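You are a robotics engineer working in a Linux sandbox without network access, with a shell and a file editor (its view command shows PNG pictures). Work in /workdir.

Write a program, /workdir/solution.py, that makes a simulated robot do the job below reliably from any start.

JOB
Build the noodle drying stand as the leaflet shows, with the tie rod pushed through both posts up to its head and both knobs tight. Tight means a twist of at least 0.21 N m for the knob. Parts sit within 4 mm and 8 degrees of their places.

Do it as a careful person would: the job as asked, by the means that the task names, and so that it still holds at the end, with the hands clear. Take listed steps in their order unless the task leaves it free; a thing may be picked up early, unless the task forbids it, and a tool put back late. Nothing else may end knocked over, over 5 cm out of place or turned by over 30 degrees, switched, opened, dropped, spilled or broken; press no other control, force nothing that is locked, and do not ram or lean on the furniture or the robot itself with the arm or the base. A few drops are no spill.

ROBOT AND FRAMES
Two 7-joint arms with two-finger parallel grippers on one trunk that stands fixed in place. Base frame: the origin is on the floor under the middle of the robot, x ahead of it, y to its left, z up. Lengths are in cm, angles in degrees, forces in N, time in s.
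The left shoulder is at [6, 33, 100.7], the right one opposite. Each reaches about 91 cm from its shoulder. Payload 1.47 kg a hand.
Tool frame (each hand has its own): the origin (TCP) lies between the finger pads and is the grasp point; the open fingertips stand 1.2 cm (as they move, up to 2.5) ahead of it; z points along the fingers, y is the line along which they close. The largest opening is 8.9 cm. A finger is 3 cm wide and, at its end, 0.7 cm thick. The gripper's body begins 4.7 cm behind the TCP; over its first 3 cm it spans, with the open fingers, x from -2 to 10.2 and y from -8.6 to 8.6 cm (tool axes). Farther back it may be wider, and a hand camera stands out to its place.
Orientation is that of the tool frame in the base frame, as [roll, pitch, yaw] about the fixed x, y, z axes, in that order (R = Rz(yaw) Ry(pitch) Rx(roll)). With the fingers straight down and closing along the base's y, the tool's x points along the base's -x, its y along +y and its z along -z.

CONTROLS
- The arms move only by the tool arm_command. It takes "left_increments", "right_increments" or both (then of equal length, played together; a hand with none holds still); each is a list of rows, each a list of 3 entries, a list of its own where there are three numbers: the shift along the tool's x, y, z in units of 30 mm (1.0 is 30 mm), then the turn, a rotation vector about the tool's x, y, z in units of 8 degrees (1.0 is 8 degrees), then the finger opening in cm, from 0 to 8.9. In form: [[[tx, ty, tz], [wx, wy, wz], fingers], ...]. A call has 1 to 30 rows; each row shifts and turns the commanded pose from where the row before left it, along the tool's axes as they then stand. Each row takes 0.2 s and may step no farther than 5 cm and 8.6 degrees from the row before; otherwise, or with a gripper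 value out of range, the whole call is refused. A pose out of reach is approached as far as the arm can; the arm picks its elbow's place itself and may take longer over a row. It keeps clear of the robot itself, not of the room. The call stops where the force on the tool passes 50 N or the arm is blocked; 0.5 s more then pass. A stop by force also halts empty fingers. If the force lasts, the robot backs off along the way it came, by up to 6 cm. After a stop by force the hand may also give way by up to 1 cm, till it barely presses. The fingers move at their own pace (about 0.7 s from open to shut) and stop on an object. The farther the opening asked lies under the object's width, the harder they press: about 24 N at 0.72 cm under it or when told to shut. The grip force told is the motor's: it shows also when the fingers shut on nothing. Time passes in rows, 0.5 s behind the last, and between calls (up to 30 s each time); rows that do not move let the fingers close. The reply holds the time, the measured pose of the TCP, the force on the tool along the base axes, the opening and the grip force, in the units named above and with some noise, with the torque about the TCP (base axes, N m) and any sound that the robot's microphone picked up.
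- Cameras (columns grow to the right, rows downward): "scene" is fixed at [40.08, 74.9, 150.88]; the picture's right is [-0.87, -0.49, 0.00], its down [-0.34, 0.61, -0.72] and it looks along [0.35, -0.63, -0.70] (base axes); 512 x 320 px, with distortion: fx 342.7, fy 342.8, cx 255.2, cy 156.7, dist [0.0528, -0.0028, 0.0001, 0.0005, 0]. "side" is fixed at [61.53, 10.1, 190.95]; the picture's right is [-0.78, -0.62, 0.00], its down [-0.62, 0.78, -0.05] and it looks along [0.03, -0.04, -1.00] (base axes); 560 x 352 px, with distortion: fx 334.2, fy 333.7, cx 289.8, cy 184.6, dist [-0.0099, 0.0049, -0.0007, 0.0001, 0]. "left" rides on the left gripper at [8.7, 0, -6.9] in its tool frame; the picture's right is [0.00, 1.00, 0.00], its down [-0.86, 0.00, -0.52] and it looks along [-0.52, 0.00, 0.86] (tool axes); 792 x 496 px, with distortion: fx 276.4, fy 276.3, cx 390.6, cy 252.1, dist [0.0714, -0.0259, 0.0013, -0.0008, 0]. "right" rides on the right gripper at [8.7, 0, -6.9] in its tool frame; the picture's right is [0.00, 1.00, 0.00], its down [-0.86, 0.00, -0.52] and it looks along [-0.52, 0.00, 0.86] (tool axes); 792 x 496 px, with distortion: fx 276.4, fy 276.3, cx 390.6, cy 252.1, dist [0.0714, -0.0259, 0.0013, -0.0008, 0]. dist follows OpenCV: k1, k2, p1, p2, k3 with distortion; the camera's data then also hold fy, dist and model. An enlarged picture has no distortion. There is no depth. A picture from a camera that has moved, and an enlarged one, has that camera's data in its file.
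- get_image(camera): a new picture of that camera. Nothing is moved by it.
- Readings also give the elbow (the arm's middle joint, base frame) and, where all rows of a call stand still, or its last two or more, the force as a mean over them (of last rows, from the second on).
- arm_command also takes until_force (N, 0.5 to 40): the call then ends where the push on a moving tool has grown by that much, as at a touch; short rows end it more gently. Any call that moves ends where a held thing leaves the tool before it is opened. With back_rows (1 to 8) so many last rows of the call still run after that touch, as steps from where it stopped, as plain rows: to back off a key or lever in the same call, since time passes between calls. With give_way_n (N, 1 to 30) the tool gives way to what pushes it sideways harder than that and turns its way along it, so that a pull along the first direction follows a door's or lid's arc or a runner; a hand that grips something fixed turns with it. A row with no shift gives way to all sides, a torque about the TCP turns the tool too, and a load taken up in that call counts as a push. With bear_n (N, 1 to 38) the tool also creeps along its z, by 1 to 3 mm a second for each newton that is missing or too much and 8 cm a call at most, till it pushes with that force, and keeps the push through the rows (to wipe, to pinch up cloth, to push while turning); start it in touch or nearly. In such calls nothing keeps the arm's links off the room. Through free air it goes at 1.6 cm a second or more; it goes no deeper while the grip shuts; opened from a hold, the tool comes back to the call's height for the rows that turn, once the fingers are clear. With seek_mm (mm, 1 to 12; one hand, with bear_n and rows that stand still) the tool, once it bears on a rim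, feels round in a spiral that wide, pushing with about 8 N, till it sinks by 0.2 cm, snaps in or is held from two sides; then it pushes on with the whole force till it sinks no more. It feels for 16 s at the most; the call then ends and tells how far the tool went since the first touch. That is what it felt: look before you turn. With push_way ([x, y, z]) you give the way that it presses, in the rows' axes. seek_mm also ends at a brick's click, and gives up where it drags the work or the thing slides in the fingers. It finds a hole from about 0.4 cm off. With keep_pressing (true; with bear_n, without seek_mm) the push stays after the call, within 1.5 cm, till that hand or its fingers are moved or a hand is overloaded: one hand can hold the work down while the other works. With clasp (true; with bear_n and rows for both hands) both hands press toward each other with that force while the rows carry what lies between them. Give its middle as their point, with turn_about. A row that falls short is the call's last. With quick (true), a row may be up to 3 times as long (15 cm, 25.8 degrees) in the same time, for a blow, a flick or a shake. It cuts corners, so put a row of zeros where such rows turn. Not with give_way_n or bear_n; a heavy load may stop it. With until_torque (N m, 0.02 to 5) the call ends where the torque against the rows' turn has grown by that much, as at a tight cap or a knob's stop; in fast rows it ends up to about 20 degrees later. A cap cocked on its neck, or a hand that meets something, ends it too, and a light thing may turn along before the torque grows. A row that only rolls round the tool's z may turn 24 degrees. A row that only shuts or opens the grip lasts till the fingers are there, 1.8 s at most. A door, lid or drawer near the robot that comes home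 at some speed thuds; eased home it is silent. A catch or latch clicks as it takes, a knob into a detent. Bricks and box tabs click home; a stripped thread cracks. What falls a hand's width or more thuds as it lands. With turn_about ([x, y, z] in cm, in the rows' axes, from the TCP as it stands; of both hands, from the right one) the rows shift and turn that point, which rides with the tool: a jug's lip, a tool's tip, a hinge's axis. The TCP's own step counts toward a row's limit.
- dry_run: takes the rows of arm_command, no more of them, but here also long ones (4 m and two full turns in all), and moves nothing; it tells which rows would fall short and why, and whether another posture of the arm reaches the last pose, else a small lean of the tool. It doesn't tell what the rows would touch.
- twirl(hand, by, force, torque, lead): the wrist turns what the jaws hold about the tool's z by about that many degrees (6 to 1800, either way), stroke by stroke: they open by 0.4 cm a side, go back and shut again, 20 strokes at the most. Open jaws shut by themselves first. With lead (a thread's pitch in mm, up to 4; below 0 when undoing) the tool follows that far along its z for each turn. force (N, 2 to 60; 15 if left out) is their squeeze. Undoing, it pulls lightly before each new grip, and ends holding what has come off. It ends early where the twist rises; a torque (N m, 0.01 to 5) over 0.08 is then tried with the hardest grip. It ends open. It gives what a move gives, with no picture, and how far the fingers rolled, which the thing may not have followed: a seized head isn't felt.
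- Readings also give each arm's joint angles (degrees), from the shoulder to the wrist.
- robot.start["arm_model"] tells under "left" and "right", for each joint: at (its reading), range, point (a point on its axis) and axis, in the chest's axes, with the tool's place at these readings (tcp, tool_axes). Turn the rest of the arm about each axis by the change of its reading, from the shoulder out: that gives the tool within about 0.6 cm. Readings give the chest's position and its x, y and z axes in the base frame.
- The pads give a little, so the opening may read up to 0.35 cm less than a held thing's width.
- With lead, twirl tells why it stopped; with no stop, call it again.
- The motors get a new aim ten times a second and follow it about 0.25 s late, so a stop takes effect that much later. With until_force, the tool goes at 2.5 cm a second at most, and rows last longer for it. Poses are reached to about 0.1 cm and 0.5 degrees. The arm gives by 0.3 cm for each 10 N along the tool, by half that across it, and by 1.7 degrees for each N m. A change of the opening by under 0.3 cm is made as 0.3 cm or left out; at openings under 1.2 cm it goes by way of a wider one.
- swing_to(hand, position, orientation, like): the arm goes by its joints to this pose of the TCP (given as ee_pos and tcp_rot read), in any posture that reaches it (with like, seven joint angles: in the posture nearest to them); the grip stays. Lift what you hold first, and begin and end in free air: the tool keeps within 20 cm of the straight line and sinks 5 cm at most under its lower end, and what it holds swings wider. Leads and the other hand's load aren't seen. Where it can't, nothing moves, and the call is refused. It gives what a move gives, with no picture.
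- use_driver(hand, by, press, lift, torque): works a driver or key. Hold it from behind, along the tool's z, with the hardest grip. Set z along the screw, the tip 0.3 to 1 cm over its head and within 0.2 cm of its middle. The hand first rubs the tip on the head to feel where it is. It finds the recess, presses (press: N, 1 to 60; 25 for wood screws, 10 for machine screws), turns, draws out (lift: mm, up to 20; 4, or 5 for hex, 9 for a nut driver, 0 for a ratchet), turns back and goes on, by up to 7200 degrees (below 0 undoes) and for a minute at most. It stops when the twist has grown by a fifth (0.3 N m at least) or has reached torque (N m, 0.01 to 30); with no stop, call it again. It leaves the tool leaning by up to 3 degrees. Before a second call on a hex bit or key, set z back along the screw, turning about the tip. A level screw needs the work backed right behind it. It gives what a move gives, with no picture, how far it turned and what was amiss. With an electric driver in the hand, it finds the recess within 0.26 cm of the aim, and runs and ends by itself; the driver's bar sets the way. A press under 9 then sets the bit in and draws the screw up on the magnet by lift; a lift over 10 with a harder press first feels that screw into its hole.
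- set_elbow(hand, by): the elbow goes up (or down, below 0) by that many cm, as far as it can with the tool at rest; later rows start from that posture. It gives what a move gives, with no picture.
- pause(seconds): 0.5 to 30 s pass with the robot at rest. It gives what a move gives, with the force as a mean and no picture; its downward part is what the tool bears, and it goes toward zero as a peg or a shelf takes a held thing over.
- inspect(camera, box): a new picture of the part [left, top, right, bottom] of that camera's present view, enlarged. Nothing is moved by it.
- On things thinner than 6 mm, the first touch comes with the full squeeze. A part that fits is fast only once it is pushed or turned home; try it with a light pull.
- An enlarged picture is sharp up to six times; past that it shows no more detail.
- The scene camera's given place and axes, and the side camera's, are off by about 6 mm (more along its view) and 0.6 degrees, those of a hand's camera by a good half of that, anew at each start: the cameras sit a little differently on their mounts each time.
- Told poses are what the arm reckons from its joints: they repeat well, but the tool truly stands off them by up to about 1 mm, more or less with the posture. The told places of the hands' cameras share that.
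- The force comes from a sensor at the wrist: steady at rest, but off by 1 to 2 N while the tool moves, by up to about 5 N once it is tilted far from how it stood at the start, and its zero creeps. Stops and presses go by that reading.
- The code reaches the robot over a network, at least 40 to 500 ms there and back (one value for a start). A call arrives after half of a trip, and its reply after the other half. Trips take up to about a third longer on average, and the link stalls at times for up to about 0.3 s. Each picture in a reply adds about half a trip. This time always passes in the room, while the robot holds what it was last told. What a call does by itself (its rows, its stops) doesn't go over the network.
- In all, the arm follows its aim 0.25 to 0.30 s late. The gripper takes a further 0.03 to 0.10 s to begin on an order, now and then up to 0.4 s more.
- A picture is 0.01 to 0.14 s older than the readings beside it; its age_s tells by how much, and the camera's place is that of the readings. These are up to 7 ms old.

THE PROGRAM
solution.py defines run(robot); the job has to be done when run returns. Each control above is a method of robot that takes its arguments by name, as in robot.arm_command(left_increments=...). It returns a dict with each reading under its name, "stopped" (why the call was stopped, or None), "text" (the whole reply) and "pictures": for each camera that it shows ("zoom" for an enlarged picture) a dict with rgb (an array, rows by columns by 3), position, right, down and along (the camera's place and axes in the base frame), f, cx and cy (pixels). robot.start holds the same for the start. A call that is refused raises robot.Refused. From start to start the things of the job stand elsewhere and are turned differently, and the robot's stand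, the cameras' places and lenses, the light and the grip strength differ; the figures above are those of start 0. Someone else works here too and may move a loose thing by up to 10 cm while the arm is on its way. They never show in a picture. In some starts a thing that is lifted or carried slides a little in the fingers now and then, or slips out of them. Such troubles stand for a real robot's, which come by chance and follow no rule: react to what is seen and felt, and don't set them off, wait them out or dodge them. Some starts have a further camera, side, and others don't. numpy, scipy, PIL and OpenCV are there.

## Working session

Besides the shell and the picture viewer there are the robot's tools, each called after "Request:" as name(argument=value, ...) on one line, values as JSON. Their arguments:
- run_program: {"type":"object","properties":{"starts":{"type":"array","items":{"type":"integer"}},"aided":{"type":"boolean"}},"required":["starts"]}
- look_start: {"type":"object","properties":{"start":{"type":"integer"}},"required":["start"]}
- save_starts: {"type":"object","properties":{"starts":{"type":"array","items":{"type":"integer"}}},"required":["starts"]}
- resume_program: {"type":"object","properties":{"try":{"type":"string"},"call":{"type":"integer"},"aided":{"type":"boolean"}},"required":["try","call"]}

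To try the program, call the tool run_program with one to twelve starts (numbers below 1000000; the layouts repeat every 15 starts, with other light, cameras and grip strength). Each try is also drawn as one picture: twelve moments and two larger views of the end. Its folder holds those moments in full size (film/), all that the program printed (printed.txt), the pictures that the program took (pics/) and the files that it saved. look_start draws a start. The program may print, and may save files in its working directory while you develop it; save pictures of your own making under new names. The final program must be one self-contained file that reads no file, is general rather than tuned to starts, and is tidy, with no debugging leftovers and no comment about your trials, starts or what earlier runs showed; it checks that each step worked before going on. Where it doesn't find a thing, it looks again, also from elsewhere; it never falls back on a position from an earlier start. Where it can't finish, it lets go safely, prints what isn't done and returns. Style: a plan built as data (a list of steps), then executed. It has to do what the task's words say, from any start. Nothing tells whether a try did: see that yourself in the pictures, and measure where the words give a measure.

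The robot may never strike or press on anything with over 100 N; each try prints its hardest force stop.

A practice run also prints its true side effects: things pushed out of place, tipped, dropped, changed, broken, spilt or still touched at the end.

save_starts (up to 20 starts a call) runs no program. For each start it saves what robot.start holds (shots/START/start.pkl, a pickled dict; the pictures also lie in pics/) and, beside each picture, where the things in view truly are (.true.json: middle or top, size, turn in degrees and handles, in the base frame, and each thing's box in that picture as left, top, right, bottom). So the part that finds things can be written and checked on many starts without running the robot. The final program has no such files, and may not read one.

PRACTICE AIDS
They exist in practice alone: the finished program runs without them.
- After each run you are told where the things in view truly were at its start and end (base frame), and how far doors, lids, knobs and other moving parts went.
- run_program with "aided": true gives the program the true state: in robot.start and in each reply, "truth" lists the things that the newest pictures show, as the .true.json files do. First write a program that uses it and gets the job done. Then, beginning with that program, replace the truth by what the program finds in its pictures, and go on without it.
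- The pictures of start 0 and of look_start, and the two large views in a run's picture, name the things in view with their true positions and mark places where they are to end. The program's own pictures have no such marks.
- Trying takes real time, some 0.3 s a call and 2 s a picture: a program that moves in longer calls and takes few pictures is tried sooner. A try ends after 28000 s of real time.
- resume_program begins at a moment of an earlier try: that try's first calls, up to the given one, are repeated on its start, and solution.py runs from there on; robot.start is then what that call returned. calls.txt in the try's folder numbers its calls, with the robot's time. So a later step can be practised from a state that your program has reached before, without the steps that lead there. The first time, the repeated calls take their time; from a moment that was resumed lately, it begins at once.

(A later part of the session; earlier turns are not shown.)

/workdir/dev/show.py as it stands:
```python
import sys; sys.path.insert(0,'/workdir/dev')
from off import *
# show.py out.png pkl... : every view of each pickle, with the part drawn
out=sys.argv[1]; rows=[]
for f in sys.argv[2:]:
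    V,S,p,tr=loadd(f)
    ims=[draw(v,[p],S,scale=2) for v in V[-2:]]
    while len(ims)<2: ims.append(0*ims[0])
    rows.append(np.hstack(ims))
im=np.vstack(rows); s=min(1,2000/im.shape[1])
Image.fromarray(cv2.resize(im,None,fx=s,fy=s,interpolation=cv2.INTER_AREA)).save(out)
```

```bash
cd /workdir; ls runs/033_start9/dbg_14*; python3 dev/show.py /tmp/a.png runs/033_start9/dbg_145_post.pkl; grep -n 'post' runs/033_start9/log.txt | head -30 | cut -c1-170;  grep -h 'measure post' runs/033_start*/log.txt | grep 'tilt [0-4]$' | sed 's/.*post yaw//' | awk '{print int(($1+405)/90)%4}' | sort | uniq -c
```

```text
runs/033_start9/dbg_145_post.pkl
runs/033_start9/dbg_145_tierod.pkl
19:* loose [('pan', [87.5, 2.6, 74.0]), ('post', [63.1, -22.1, 75.1]), ('post', [58.1, -27.4, 75.2]), ('tie rod', [57.1, -44.9, 76.0]), ('bar', [72.6, -40.3, 74.1]), ('ba
53:===== left post from call 54 t 113
58:* measure post 0.88 230 [0.05 0.05 0.02 0.29 0.   0.  ] | est-true [-0.08  0.01 -0.01] post yaw -86.0 tilt 90
60:* measure post 0.90 426 [-0.02 -0.02  0.   -0.04  0.    0.  ] | est-true [-0.07  0.    0.01] post yaw -86.0 tilt 90
68:* measure post 0.93 288 [-0.09 -0.13 -0.07 -0.05  0.35  0.03] | est-true [-0.   -0.05 -0.07] post yaw -95.0 tilt 0
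75:* measure post 0.92 324 [-0.02  0.04  0.08  0.14  0.11 -0.2 ] | est-true [-0.07 -0.11 -0.04] post yaw -95.0 tilt 0
76:* post lies [ 0.05 -0.06 -0.05  0.03  0.12 -0.35]
81:===== right post from call 78 t 164
86:* measure post 0.89 233 [-0.06 -0.05  0.03  0.   -0.17  0.  ] | est-true [-0.11  0.01  0.06] post yaw -90.0 tilt 90
88:* measure post 0.90 447 [ 0.01 -0.03 -0.   -0.    0.01  0.  ] | est-true [-0.12  0.02  0.04] post yaw -90.0 tilt 90
96:* measure post 0.83 298 [ 0.06  0.07  0.02  0.05 -0.51  0.  ] | est-true [ 0.01 -0.06 -0.01] post yaw -5.0 tilt 0
104:* measure post 0.89 352 [-0.04 -0.    0.04 -0.1   0.2  -0.12] | est-true [ 0.01 -0.02  0.03] post yaw -5.0 tilt 0
105:* post lies [ 0.01 -0.04 -0.02  0.12  0.08 -0.17]
110:===== tie rod through the right post from call 103 t 214
148:===== tie rod through the right post from call 130 t 273
163:* measure post 0.91 194 [-0.    0.03 -0.02  0.19  0.01  0.11] | est-true [0.02 0.03 0.04] post yaw -5.0 tilt 0
164:* post on board [ -0.   -12.95  -1.94   0.19   0.01   0.11]
      3 0
    118 3
```

View /tmp/a.png

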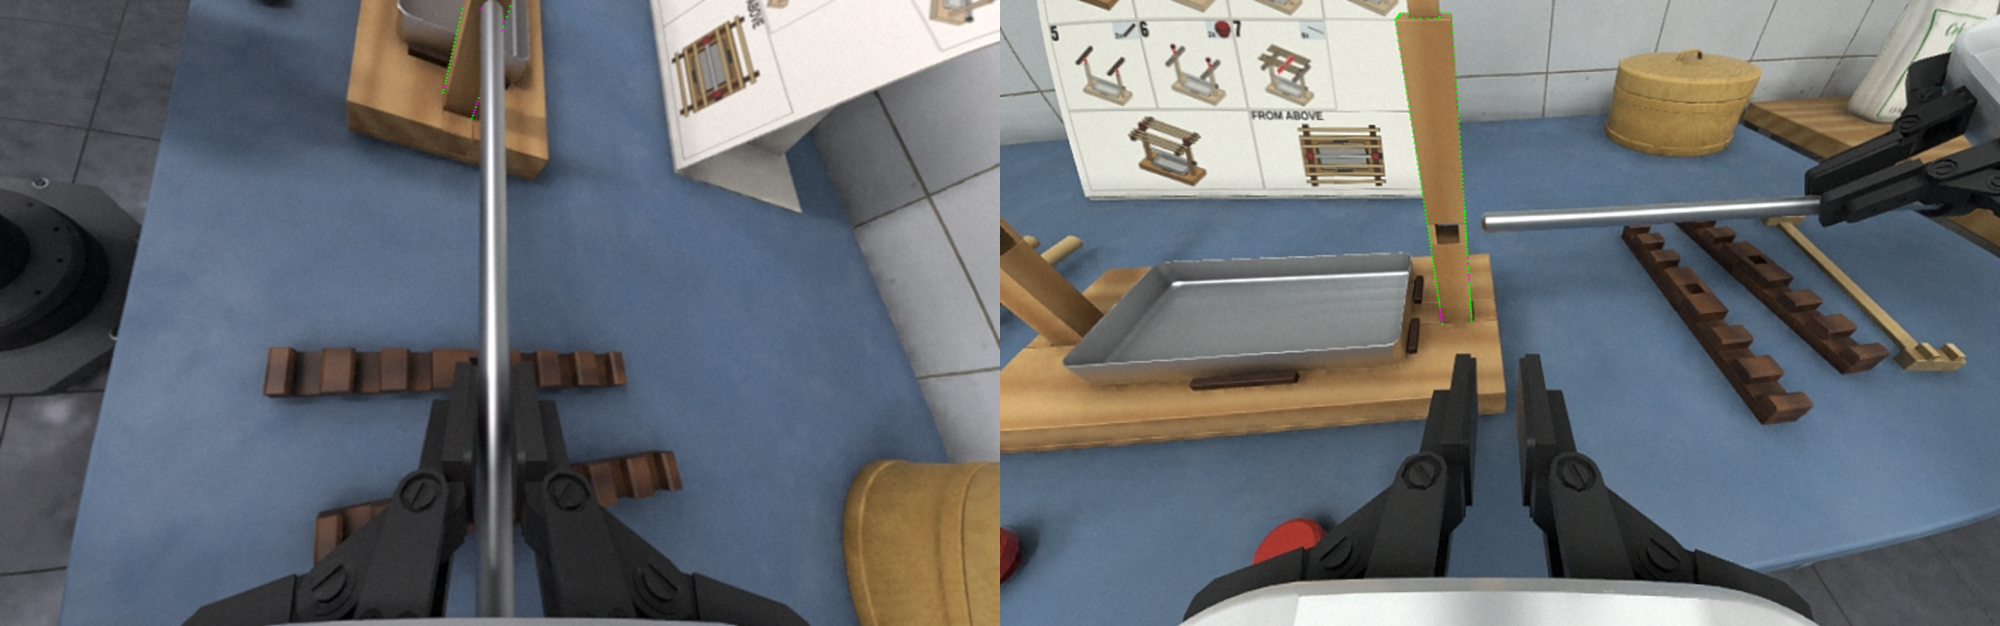

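```bash
cd /workdir; for s in 0 5 7; do echo "== $s"; awk '/^===== drying/{f=1} f' runs/033_start$s/log.txt | grep 'measure rod\|^=====\|lowered\|rod lies\|!!!' | sed -e 's/  */ /g' -e 's/\[ /[/g' -e 's/measure rod//' -e 's/drying rod yaw.*//' -e 's/| [a-z_]*:[0-9]* < .*//' | awk '{ if ($0 ~ /est-true/) { n=split($0,a,"[][]"); split(a[2],d," "); print "   ", $2,$3, "dz",d[3], "est-true",a[4]} else print substr($0,1,60)}' | head -75; done 2>&1 | head -150
```

```text
== 0
===== drying rod at -3.6 cm from call 461 t 946
    1.00 146 dz -0.03 est-true -0.01 -0.11 0.12
    1.00 335 dz 0.09 est-true 0.07 -0.17 0.01
    0.94 253 dz -0.25 est-true -0.07 0.21 0.07
    0.94 250 dz 0.02 est-true -0.05 0.1 0.12
* lowered to 0.12 [-0.12 -0.05 -0.02 0.01 0.01 0.36]
    0.88 388 dz -0.03 est-true -0.1 0.1 0.05
* rod lies [-0.01 0.05 0.02 -0.14 -0.31 -0.15]
===== drying rod at +9.6 cm from call 484 t 983
    1.00 150 dz -0. est-true -0.04 -0.1 0.14
    1.00 343 dz 0.11 est-true 0.05 -0.17 0.01
    0.98 251 dz -0.1 est-true -0.07 -0.14 0.08
* lowered to -0.00 [0.01 0.01 0.02 -0.04 -0.09 -0.33]
    0.95 350 dz -0.02 est-true 0.03 -0.11 -0.02
* rod lies [0.1 0. -0.09 -0.04 0.33 -0.36]
===== drying rod at -6.6 cm from call 504 t 1017
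    0.99 147 dz -0.04 est-true -0.02 -0.04 0.11
    1.00 336 dz 0.03 est-true 0.01 -0.06 0.07
    0.90 235 dz -0.37 est-true -0.09 0.34 0.09
* lowered to 0.06 [-0.06 -0.01 0.07 -0.05 -0.07 0.12]
    0.95 417 dz 0.22 est-true -0.04 0.13 0.02
* rod lies [0.05 -0.28 -0.06 -0.15 -0.13 -0.21]
!!!!! trouble at call 524 the rod is off its place by [0.05 
===== drying rod at -6.6 cm from call 538 t 1078
    0.95 139 dz -0.2 est-true -0.02 0.16 0.07
    0.96 317 dz 0.26 est-true -0.06 -0.1 -0.06
    0.93 224 dz -0.43 est-true -0.1 0.24 0.13
    0.85 197 dz -0.64 est-true -0.08 0.98 0.11
    0.91 210 dz 0.01 est-true -0.1 0.93 0.1 
* lowered to 0.15 [-0.15 0.02 -0.03 -0.04 0.1 -0.27]
    0.93 407 dz 0.79 est-true -0.04 0.14 0.06
* rod lies [0.12 -0.76 -0.03 -0.12 0.27 -0.17]
!!!!! trouble at call 564 the rod is off its place by [0.12 
===== drying rod at -6.6 cm from call 578 t 1134
    1.00 141 dz -0.45 est-true 0.03 0.4 0.22
    0.96 322 dz 0.45 est-true -0.05 -0.06 -0.05
    0.91 225 dz -0.37 est-true -0.11 0.3 0.1 
* lowered to 0.12 [-0.12 0.03 0.04 -0.13 -0.18 -0.28]
    0.93 404 dz 0.12 est-true -0.07 0.16 0.07
* rod lies [0.1 -0.16 0.04 -0.12 0.28 -0.06]
===== drying rod at +6.6 cm from call 599 t 1160
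    1.00 145 dz -0.03 est-true -0.08 -0.07 0.16
    1.00 336 dz 0.07 est-true -0.02 -0.12 0.06
    0.95 239 dz -0.28 est-true -0.06 0.12 -0.05
* lowered to -0.06 [0.1 0.08 -0.04 -0.08 -0.33 -0.06]
    0.92 392 dz 0.21 est-true 0.03 -0.15 -0. 
* rod lies [0.09 -0.16 -0.07 0.09 0.08 -0.26]
===== drying rod at -9.6 cm from call 619 t 1192
    0.99 145 dz 0.04 est-true 0.02 -0.1 0.09
    0.99 332 dz -0.05 est-true -0.03 -0.08 0.12
    0.95 242 dz -0.19 est-true -0.01 0.21 0.15
* lowered to 0.10 [-0.1 -0.06 0.03 0.16 0.19 -0.04]
    0.96 421 dz -0.03 est-true -0.04 0.18 0.13
* rod lies [-0.02 0. 0.14 -0.12 0.12 -0.2 ]
===== drying rod at +3.6 cm from call 639 t 1226
    1.00 147 dz -0.01 est-true -0.08 -0.12 0.12
    1.00 336 dz 0.01 est-true -0.07 -0.14 0.09
    0.92 232 dz 0.01 est-true -0.06 -0.14 0.02
* lowered to 0.15 [-0.15 0.04 -0.01 0.19 -0.09 -0.19]
    0.91 384 dz 0.03 est-true -0.06 -0.23 -0.12
* rod lies [0.1 -0.02 -0.09 0.01 0.19 -0.14]
===== hands clear from call 658 t 1259
== 5
===== drying rod at -3.6 cm from call 506 t 1115
    1.00 178 dz 0. est-true -0.05 0.08 -0.04
    1.00 378 dz 0. est-true -0.05 0.08 -0.03
    0.99 297 dz -0.02 est-true 0.03 0.1 -0.09
* lowered to 0.04 [-0.04 -0.01 0.07 -0.07 -0.12 0.08]
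    0.93 429 dz -0.41 est-true 0.03 0.49 -0.05
* rod lies [0.01 0.34 -0.07 0.08 -0.08 0.04]
!!!!! trouble at call 526 the rod is off its place by [0.01 
===== drying rod at -3.6 cm from call 540 t 1181
    0.99 142 dz 0.06 est-true 0.13 0.11 -0.1 
    0.93 296 dz -0.06 est-true 0.05 0.17 0.1 
    0.97 263 dz -0.03 est-true 0.05 0.13 0.02
* lowered to 0.07 [-0.07 0.04 -0.02 -0.1 0.12 0.17]
    0.95 412 dz -0.01 est-true 0.07 0.12 -0.06
* rod lies [0.02 0.02 -0.07 0.16 -0.13 0.09]
===== drying rod at +9.6 cm from call 561 t 1213
    1.00 148 dz 0.02 est-true -0.03 0.14 0.01
    1.00 327 dz -0.02 est-true -0.04 0.13 0.01
    0.95 234 dz -0.08 est-true 0.02 0.15 -0.01
* lowered to -0.04 [0.07 0.04 0.01 0.14 0.01 -0.01]
    0.97 370 dz -0.04 est-true 0. 0.21 -0.03
* rod lies [0. 0.04 -0.08 0.11 0.01 -0.07]
===== drying rod at -6.6 cm from call 580 t 1248
    1.00 150 dz 0.02 est-true -0.07 0.11 0. 
    1.00 329 dz 0.04 est-true -0.03 0.09 -0.05
    0.86 221 dz -0.06 est-true -0.01 0.12 -0.02
* lowered to 0.05 [-0.05 -0.08 0.01 0.32 -0.04 -0.19]
    0.96 415 dz 0.04 est-true -0. 0.13 -0.07
* rod lies [0.06 -0.05 -0.12 0.22 0.19 -0.23]
===== drying rod at +6.6 cm from call 600 t 1287
    1.00 151 dz 0.01 est-true -0.07 0.13 -0.01
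    1.00 330 dz 0.06 est-true -0.01 0.14 -0.04
    0.93 229 dz -0.07 est-true 0.01 0.15 -0.06
* lowered to -0.09 [0.09 -0. -0.03 0.09 -0.36 0.01]
    0.93 373 dz -0.02 est-true -0.02 0.12 -0.01
* rod lies [0.08 0.05 -0.08 0.32 -0. -0.17]
===== drying rod at -9.6 cm from call 619 t 1322
    1.00 150 dz 0.07 est-true -0.01 0.17 -0.06
    1.00 329 dz 0.01 est-true 0.01 0.17 -0.08
    0.99 243 dz -0.11 est-true 0.01 0.08 -0.09
* lowered to -0.05 [0.05 -0.02 0. 0.11 0.08 -0.22]
    0.95 409 dz -0.01 est-true 0.03 0.14 -0.08
* rod lies [0.04 0.01 -0.07 0.1 0.22 -0.09]
===== drying rod at +3.6 cm from call 639 t 1360
    1.00 149 dz 0.02 est-true -0.08 0.12 -0.01
    1.00 328 dz -0.01 est-true -0.08 0.1 -0.05
    0.87 216 dz -0.06 est-true -0.08 0.15 0.33
* lowered to 0.32 [-0.29 0.14 0.02 -0.08 -0.07 0.15]
    0.83 206 dz 0.04 est-true -0.15 0.05 0.45
* lowered to 0.45 [-0.42 0.18 0.08 -0.1 -0.08 0.15]
    0.82 204 dz -0.04 est-true -0.1 0.08 0.39
* lowered to 0.38 [-0.32 0.27 0.05 0. -0.1 0.16]
    0.89 210 dz -0.35 est-true 0.06 0.44 -0.12
    0.90 221 dz 0.04 est-true 0.05 0.39 -0.01
* lowered to 0.04 [-0.06 -0.06 -0.01 0.09 -0.11 -0.1 ]
    0.93 370 dz 0.24 est-true 0.02 0.2 -0.02
* rod lies [-0.02 -0.23 -0.06 0.19 0.1 -0.11]
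===== hands clear from call 675 t 1425
== 7
===== drying rod at -3.6 cm from call 454 t 903
    1.00 154 dz -0.08 est-true -0.15 -0. 0.15
    1.00 331 dz 0.08 est-true -0.07 -0.07 -0.01
    0.87 235 dz -0.05 est-true 0.01 0.13 0.12
* lowered to 0.10 [-0.1 0.04 0.03 -0. 0.15 -0.08]
    0.87 378 dz -0.08 est-true -0.06 0.15 0.04
* rod lies [0.03 0.05 -0.03 -0.12 0.23 -0.06]
===== drying rod at +9.6 cm from call 475 t 937
    1.00 156 dz -0.09 est-true -0.18 0.02 0.16
    1.00 342 dz 0.04 est-true -0.14 -0.03 0.06
    0.88 220 dz 0.02 est-true 0. 0.05 0.03
* lowered to 0.03 [-0. 0.07 -0.01 -0.15 -0.06 -0.06]
    0.90 347 dz 0.03 est-true -0.03 0.04 -0.01
* rod lies [0.04 -0.02 -0.09 0.09 0.07 -0.1 ]
===== drying rod at -6.6 cm from call 495 t 969
    1.00 155 dz -0.1 est-true -0.12 0.01 0.14
    1.00 342 dz 0.06 est-true -0.06 -0.05 0.02
    0.85 226 dz -0.25 est-true -0.04 0.31 -0.04
* lowered to 0.14 [-0.14 0.03 0.03 -0.04 -0.3 -0.23]
    0.88 387 dz 0.32 est-true -0. -0.03 -0.02
* rod lies [0.12 -0.35 -0.12 0.05 0.23 -0.15]
!!!!! trouble at call 515 the rod is off its place by [0.12 
===== drying rod at -6.6 cm from call 529 t 1024
    0.97 149 dz -0.18 est-true 0.03 0.2 0.21
    0.92 314 dz 0.13 est-true -0.03 0.07 0.04
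    0.85 225 dz 0.03 est-true -0.07 -0.06 0.05
* lowered to 0.22 [-0.22 -0.06 0.04 0.05 -0.08 0.05]
```

```bash
cd /workdir; ls runs/033_start0/dbg_5[2-6]*rod.pkl runs/033_start5/dbg_52*rod.pkl; python3 dev/show.py /tmp/a.png runs/033_start0/dbg_55[5-9]_rod.pkl runs/033_start5/dbg_526_rod.pkl
```

```text
runs/033_start0/dbg_524_rod.pkl
runs/033_start0/dbg_538_rod.pkl
runs/033_start0/dbg_543_rod.pkl
runs/033_start0/dbg_545_rod.pkl
runs/033_start0/dbg_553_rod.pkl
runs/033_start0/dbg_556_rod.pkl
runs/033_start0/dbg_559_rod.pkl
runs/033_start0/dbg_564_rod.pkl
runs/033_start5/dbg_521_rod.pkl
runs/033_start5/dbg_526_rod.pkl
```

View /tmp/a.png

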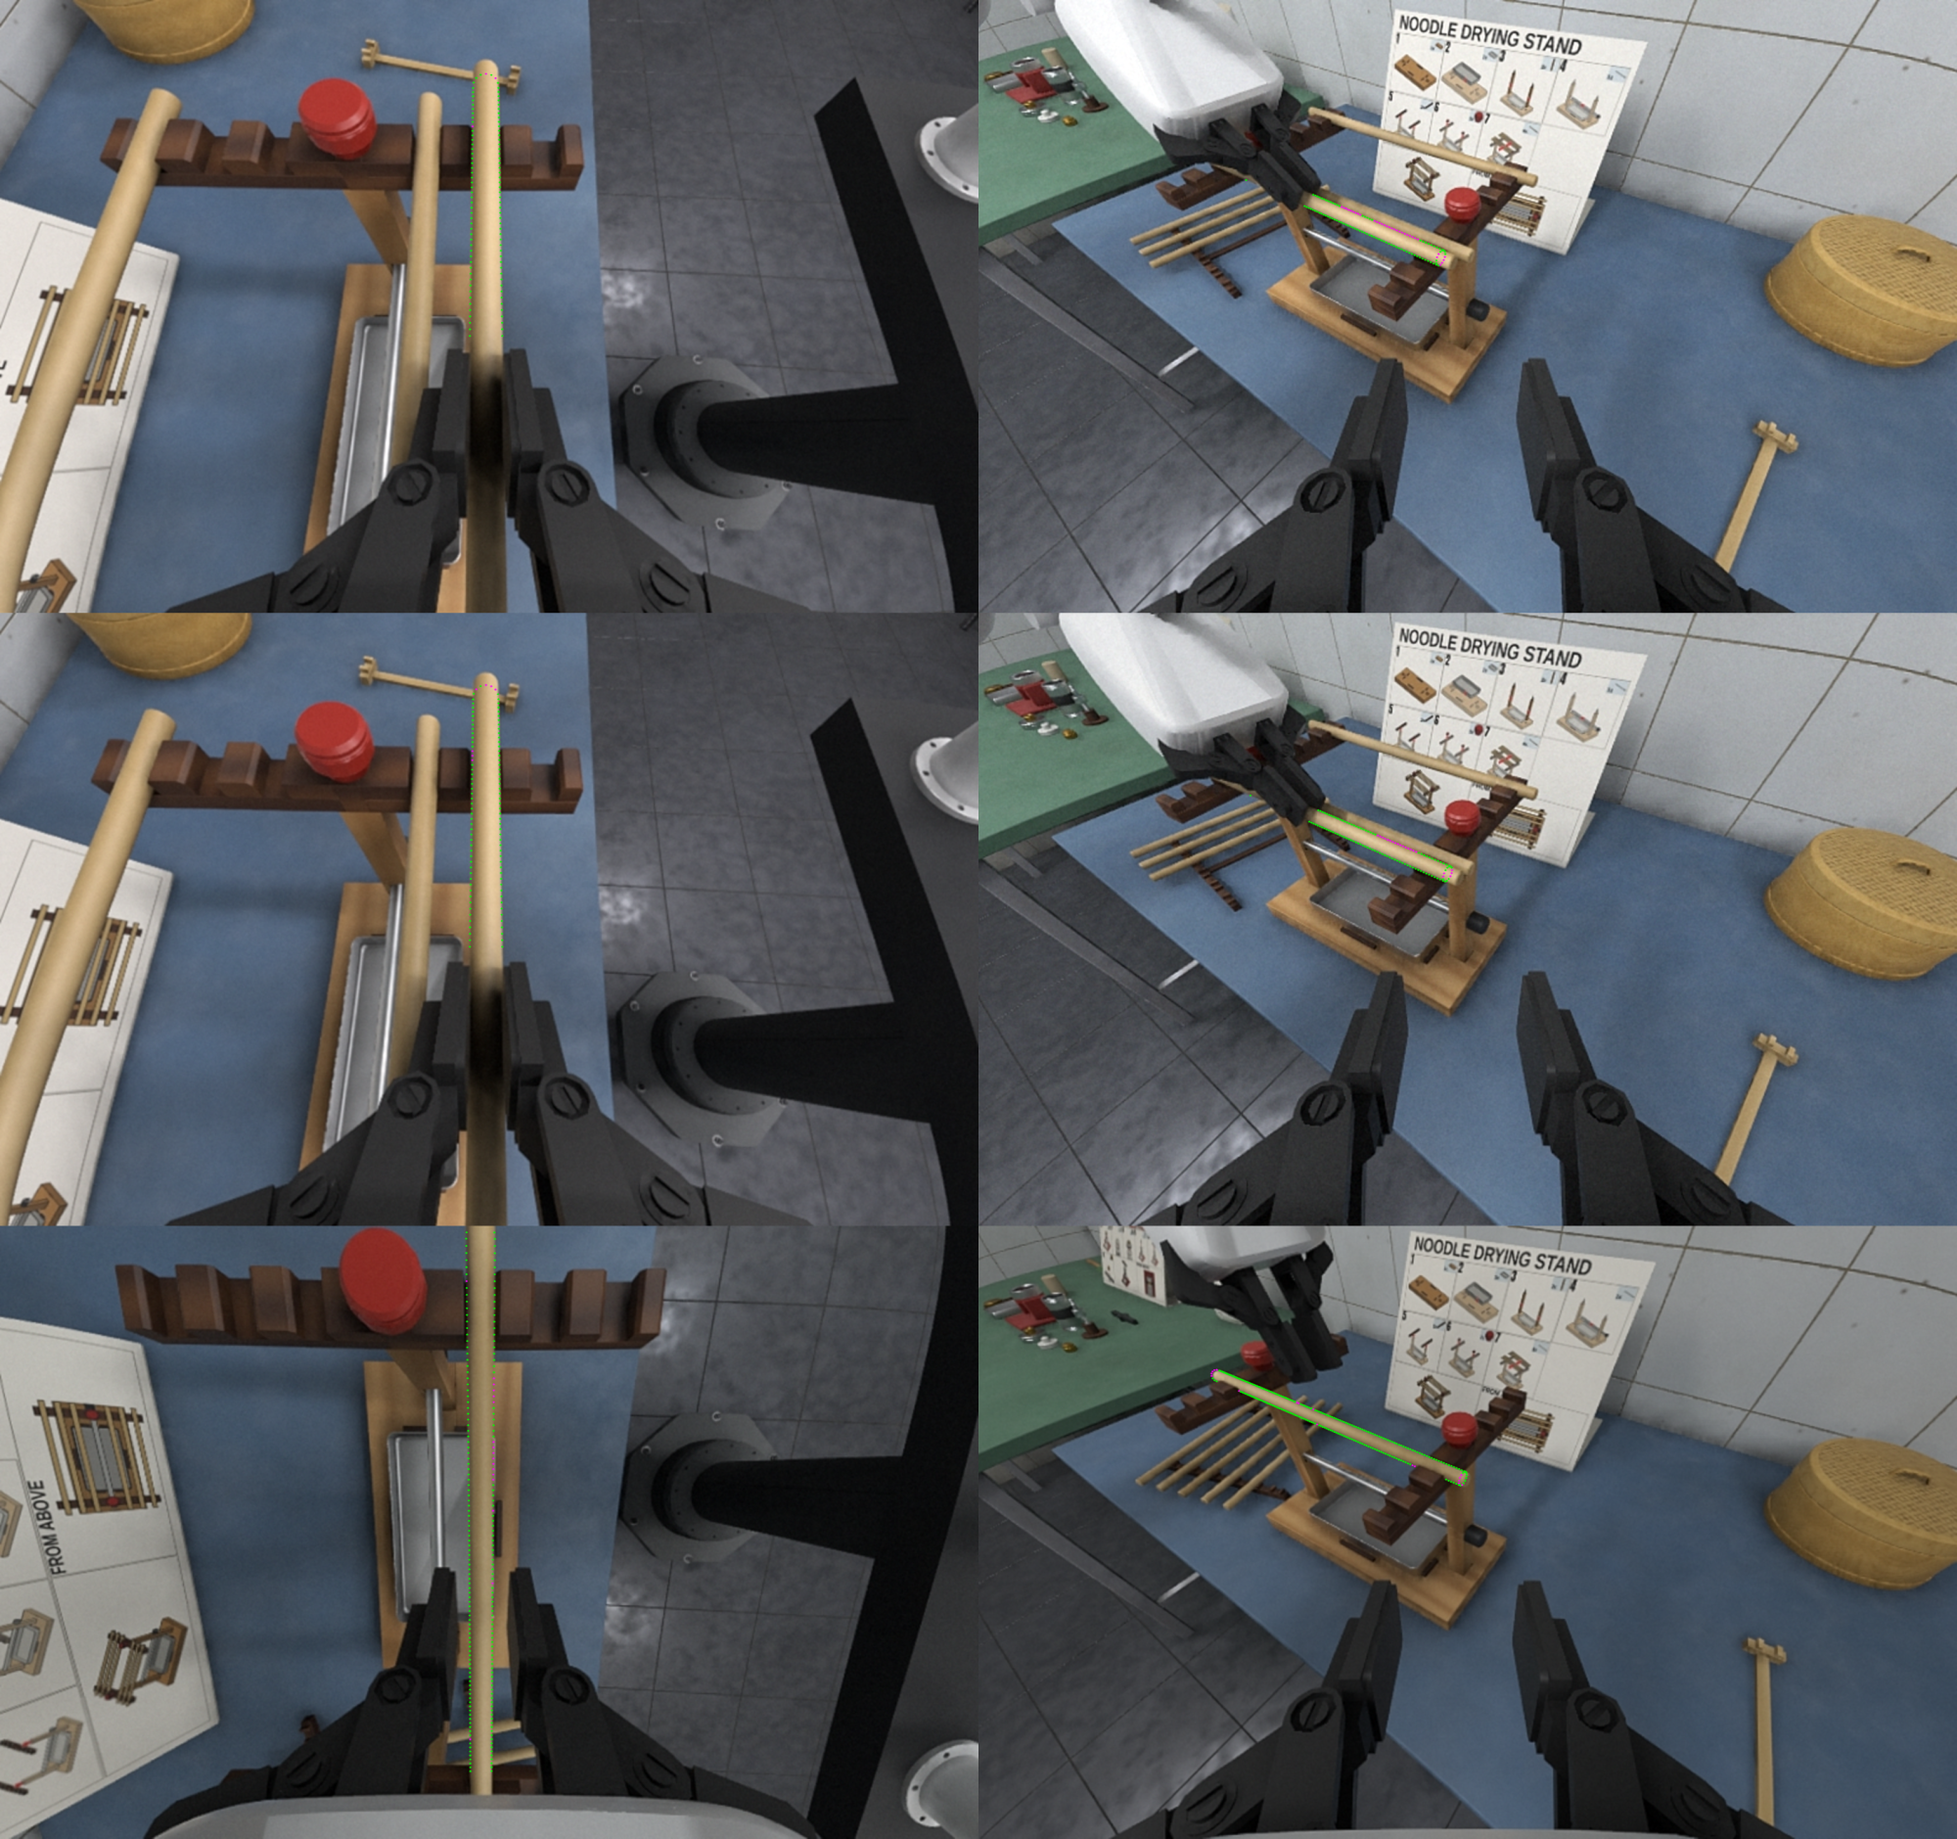

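```bash
cd /workdir; ls runs/033_start12/dbg_1[34]*tie*; ls runs/033_start6/dbg_15*tie*; python3 dev/show.py /tmp/a.png runs/033_start12/dbg_135_tierod.pkl runs/033_start12/dbg_146_tierod.pkl runs/033_start6/dbg_158_tierod.pkl
```

```text
runs/033_start12/dbg_135_tierod.pkl
runs/033_start12/dbg_143_tierod.pkl
runs/033_start12/dbg_146_tierod.pkl
runs/033_start6/dbg_154_tierod.pkl
runs/033_start6/dbg_158_tierod.pkl
```

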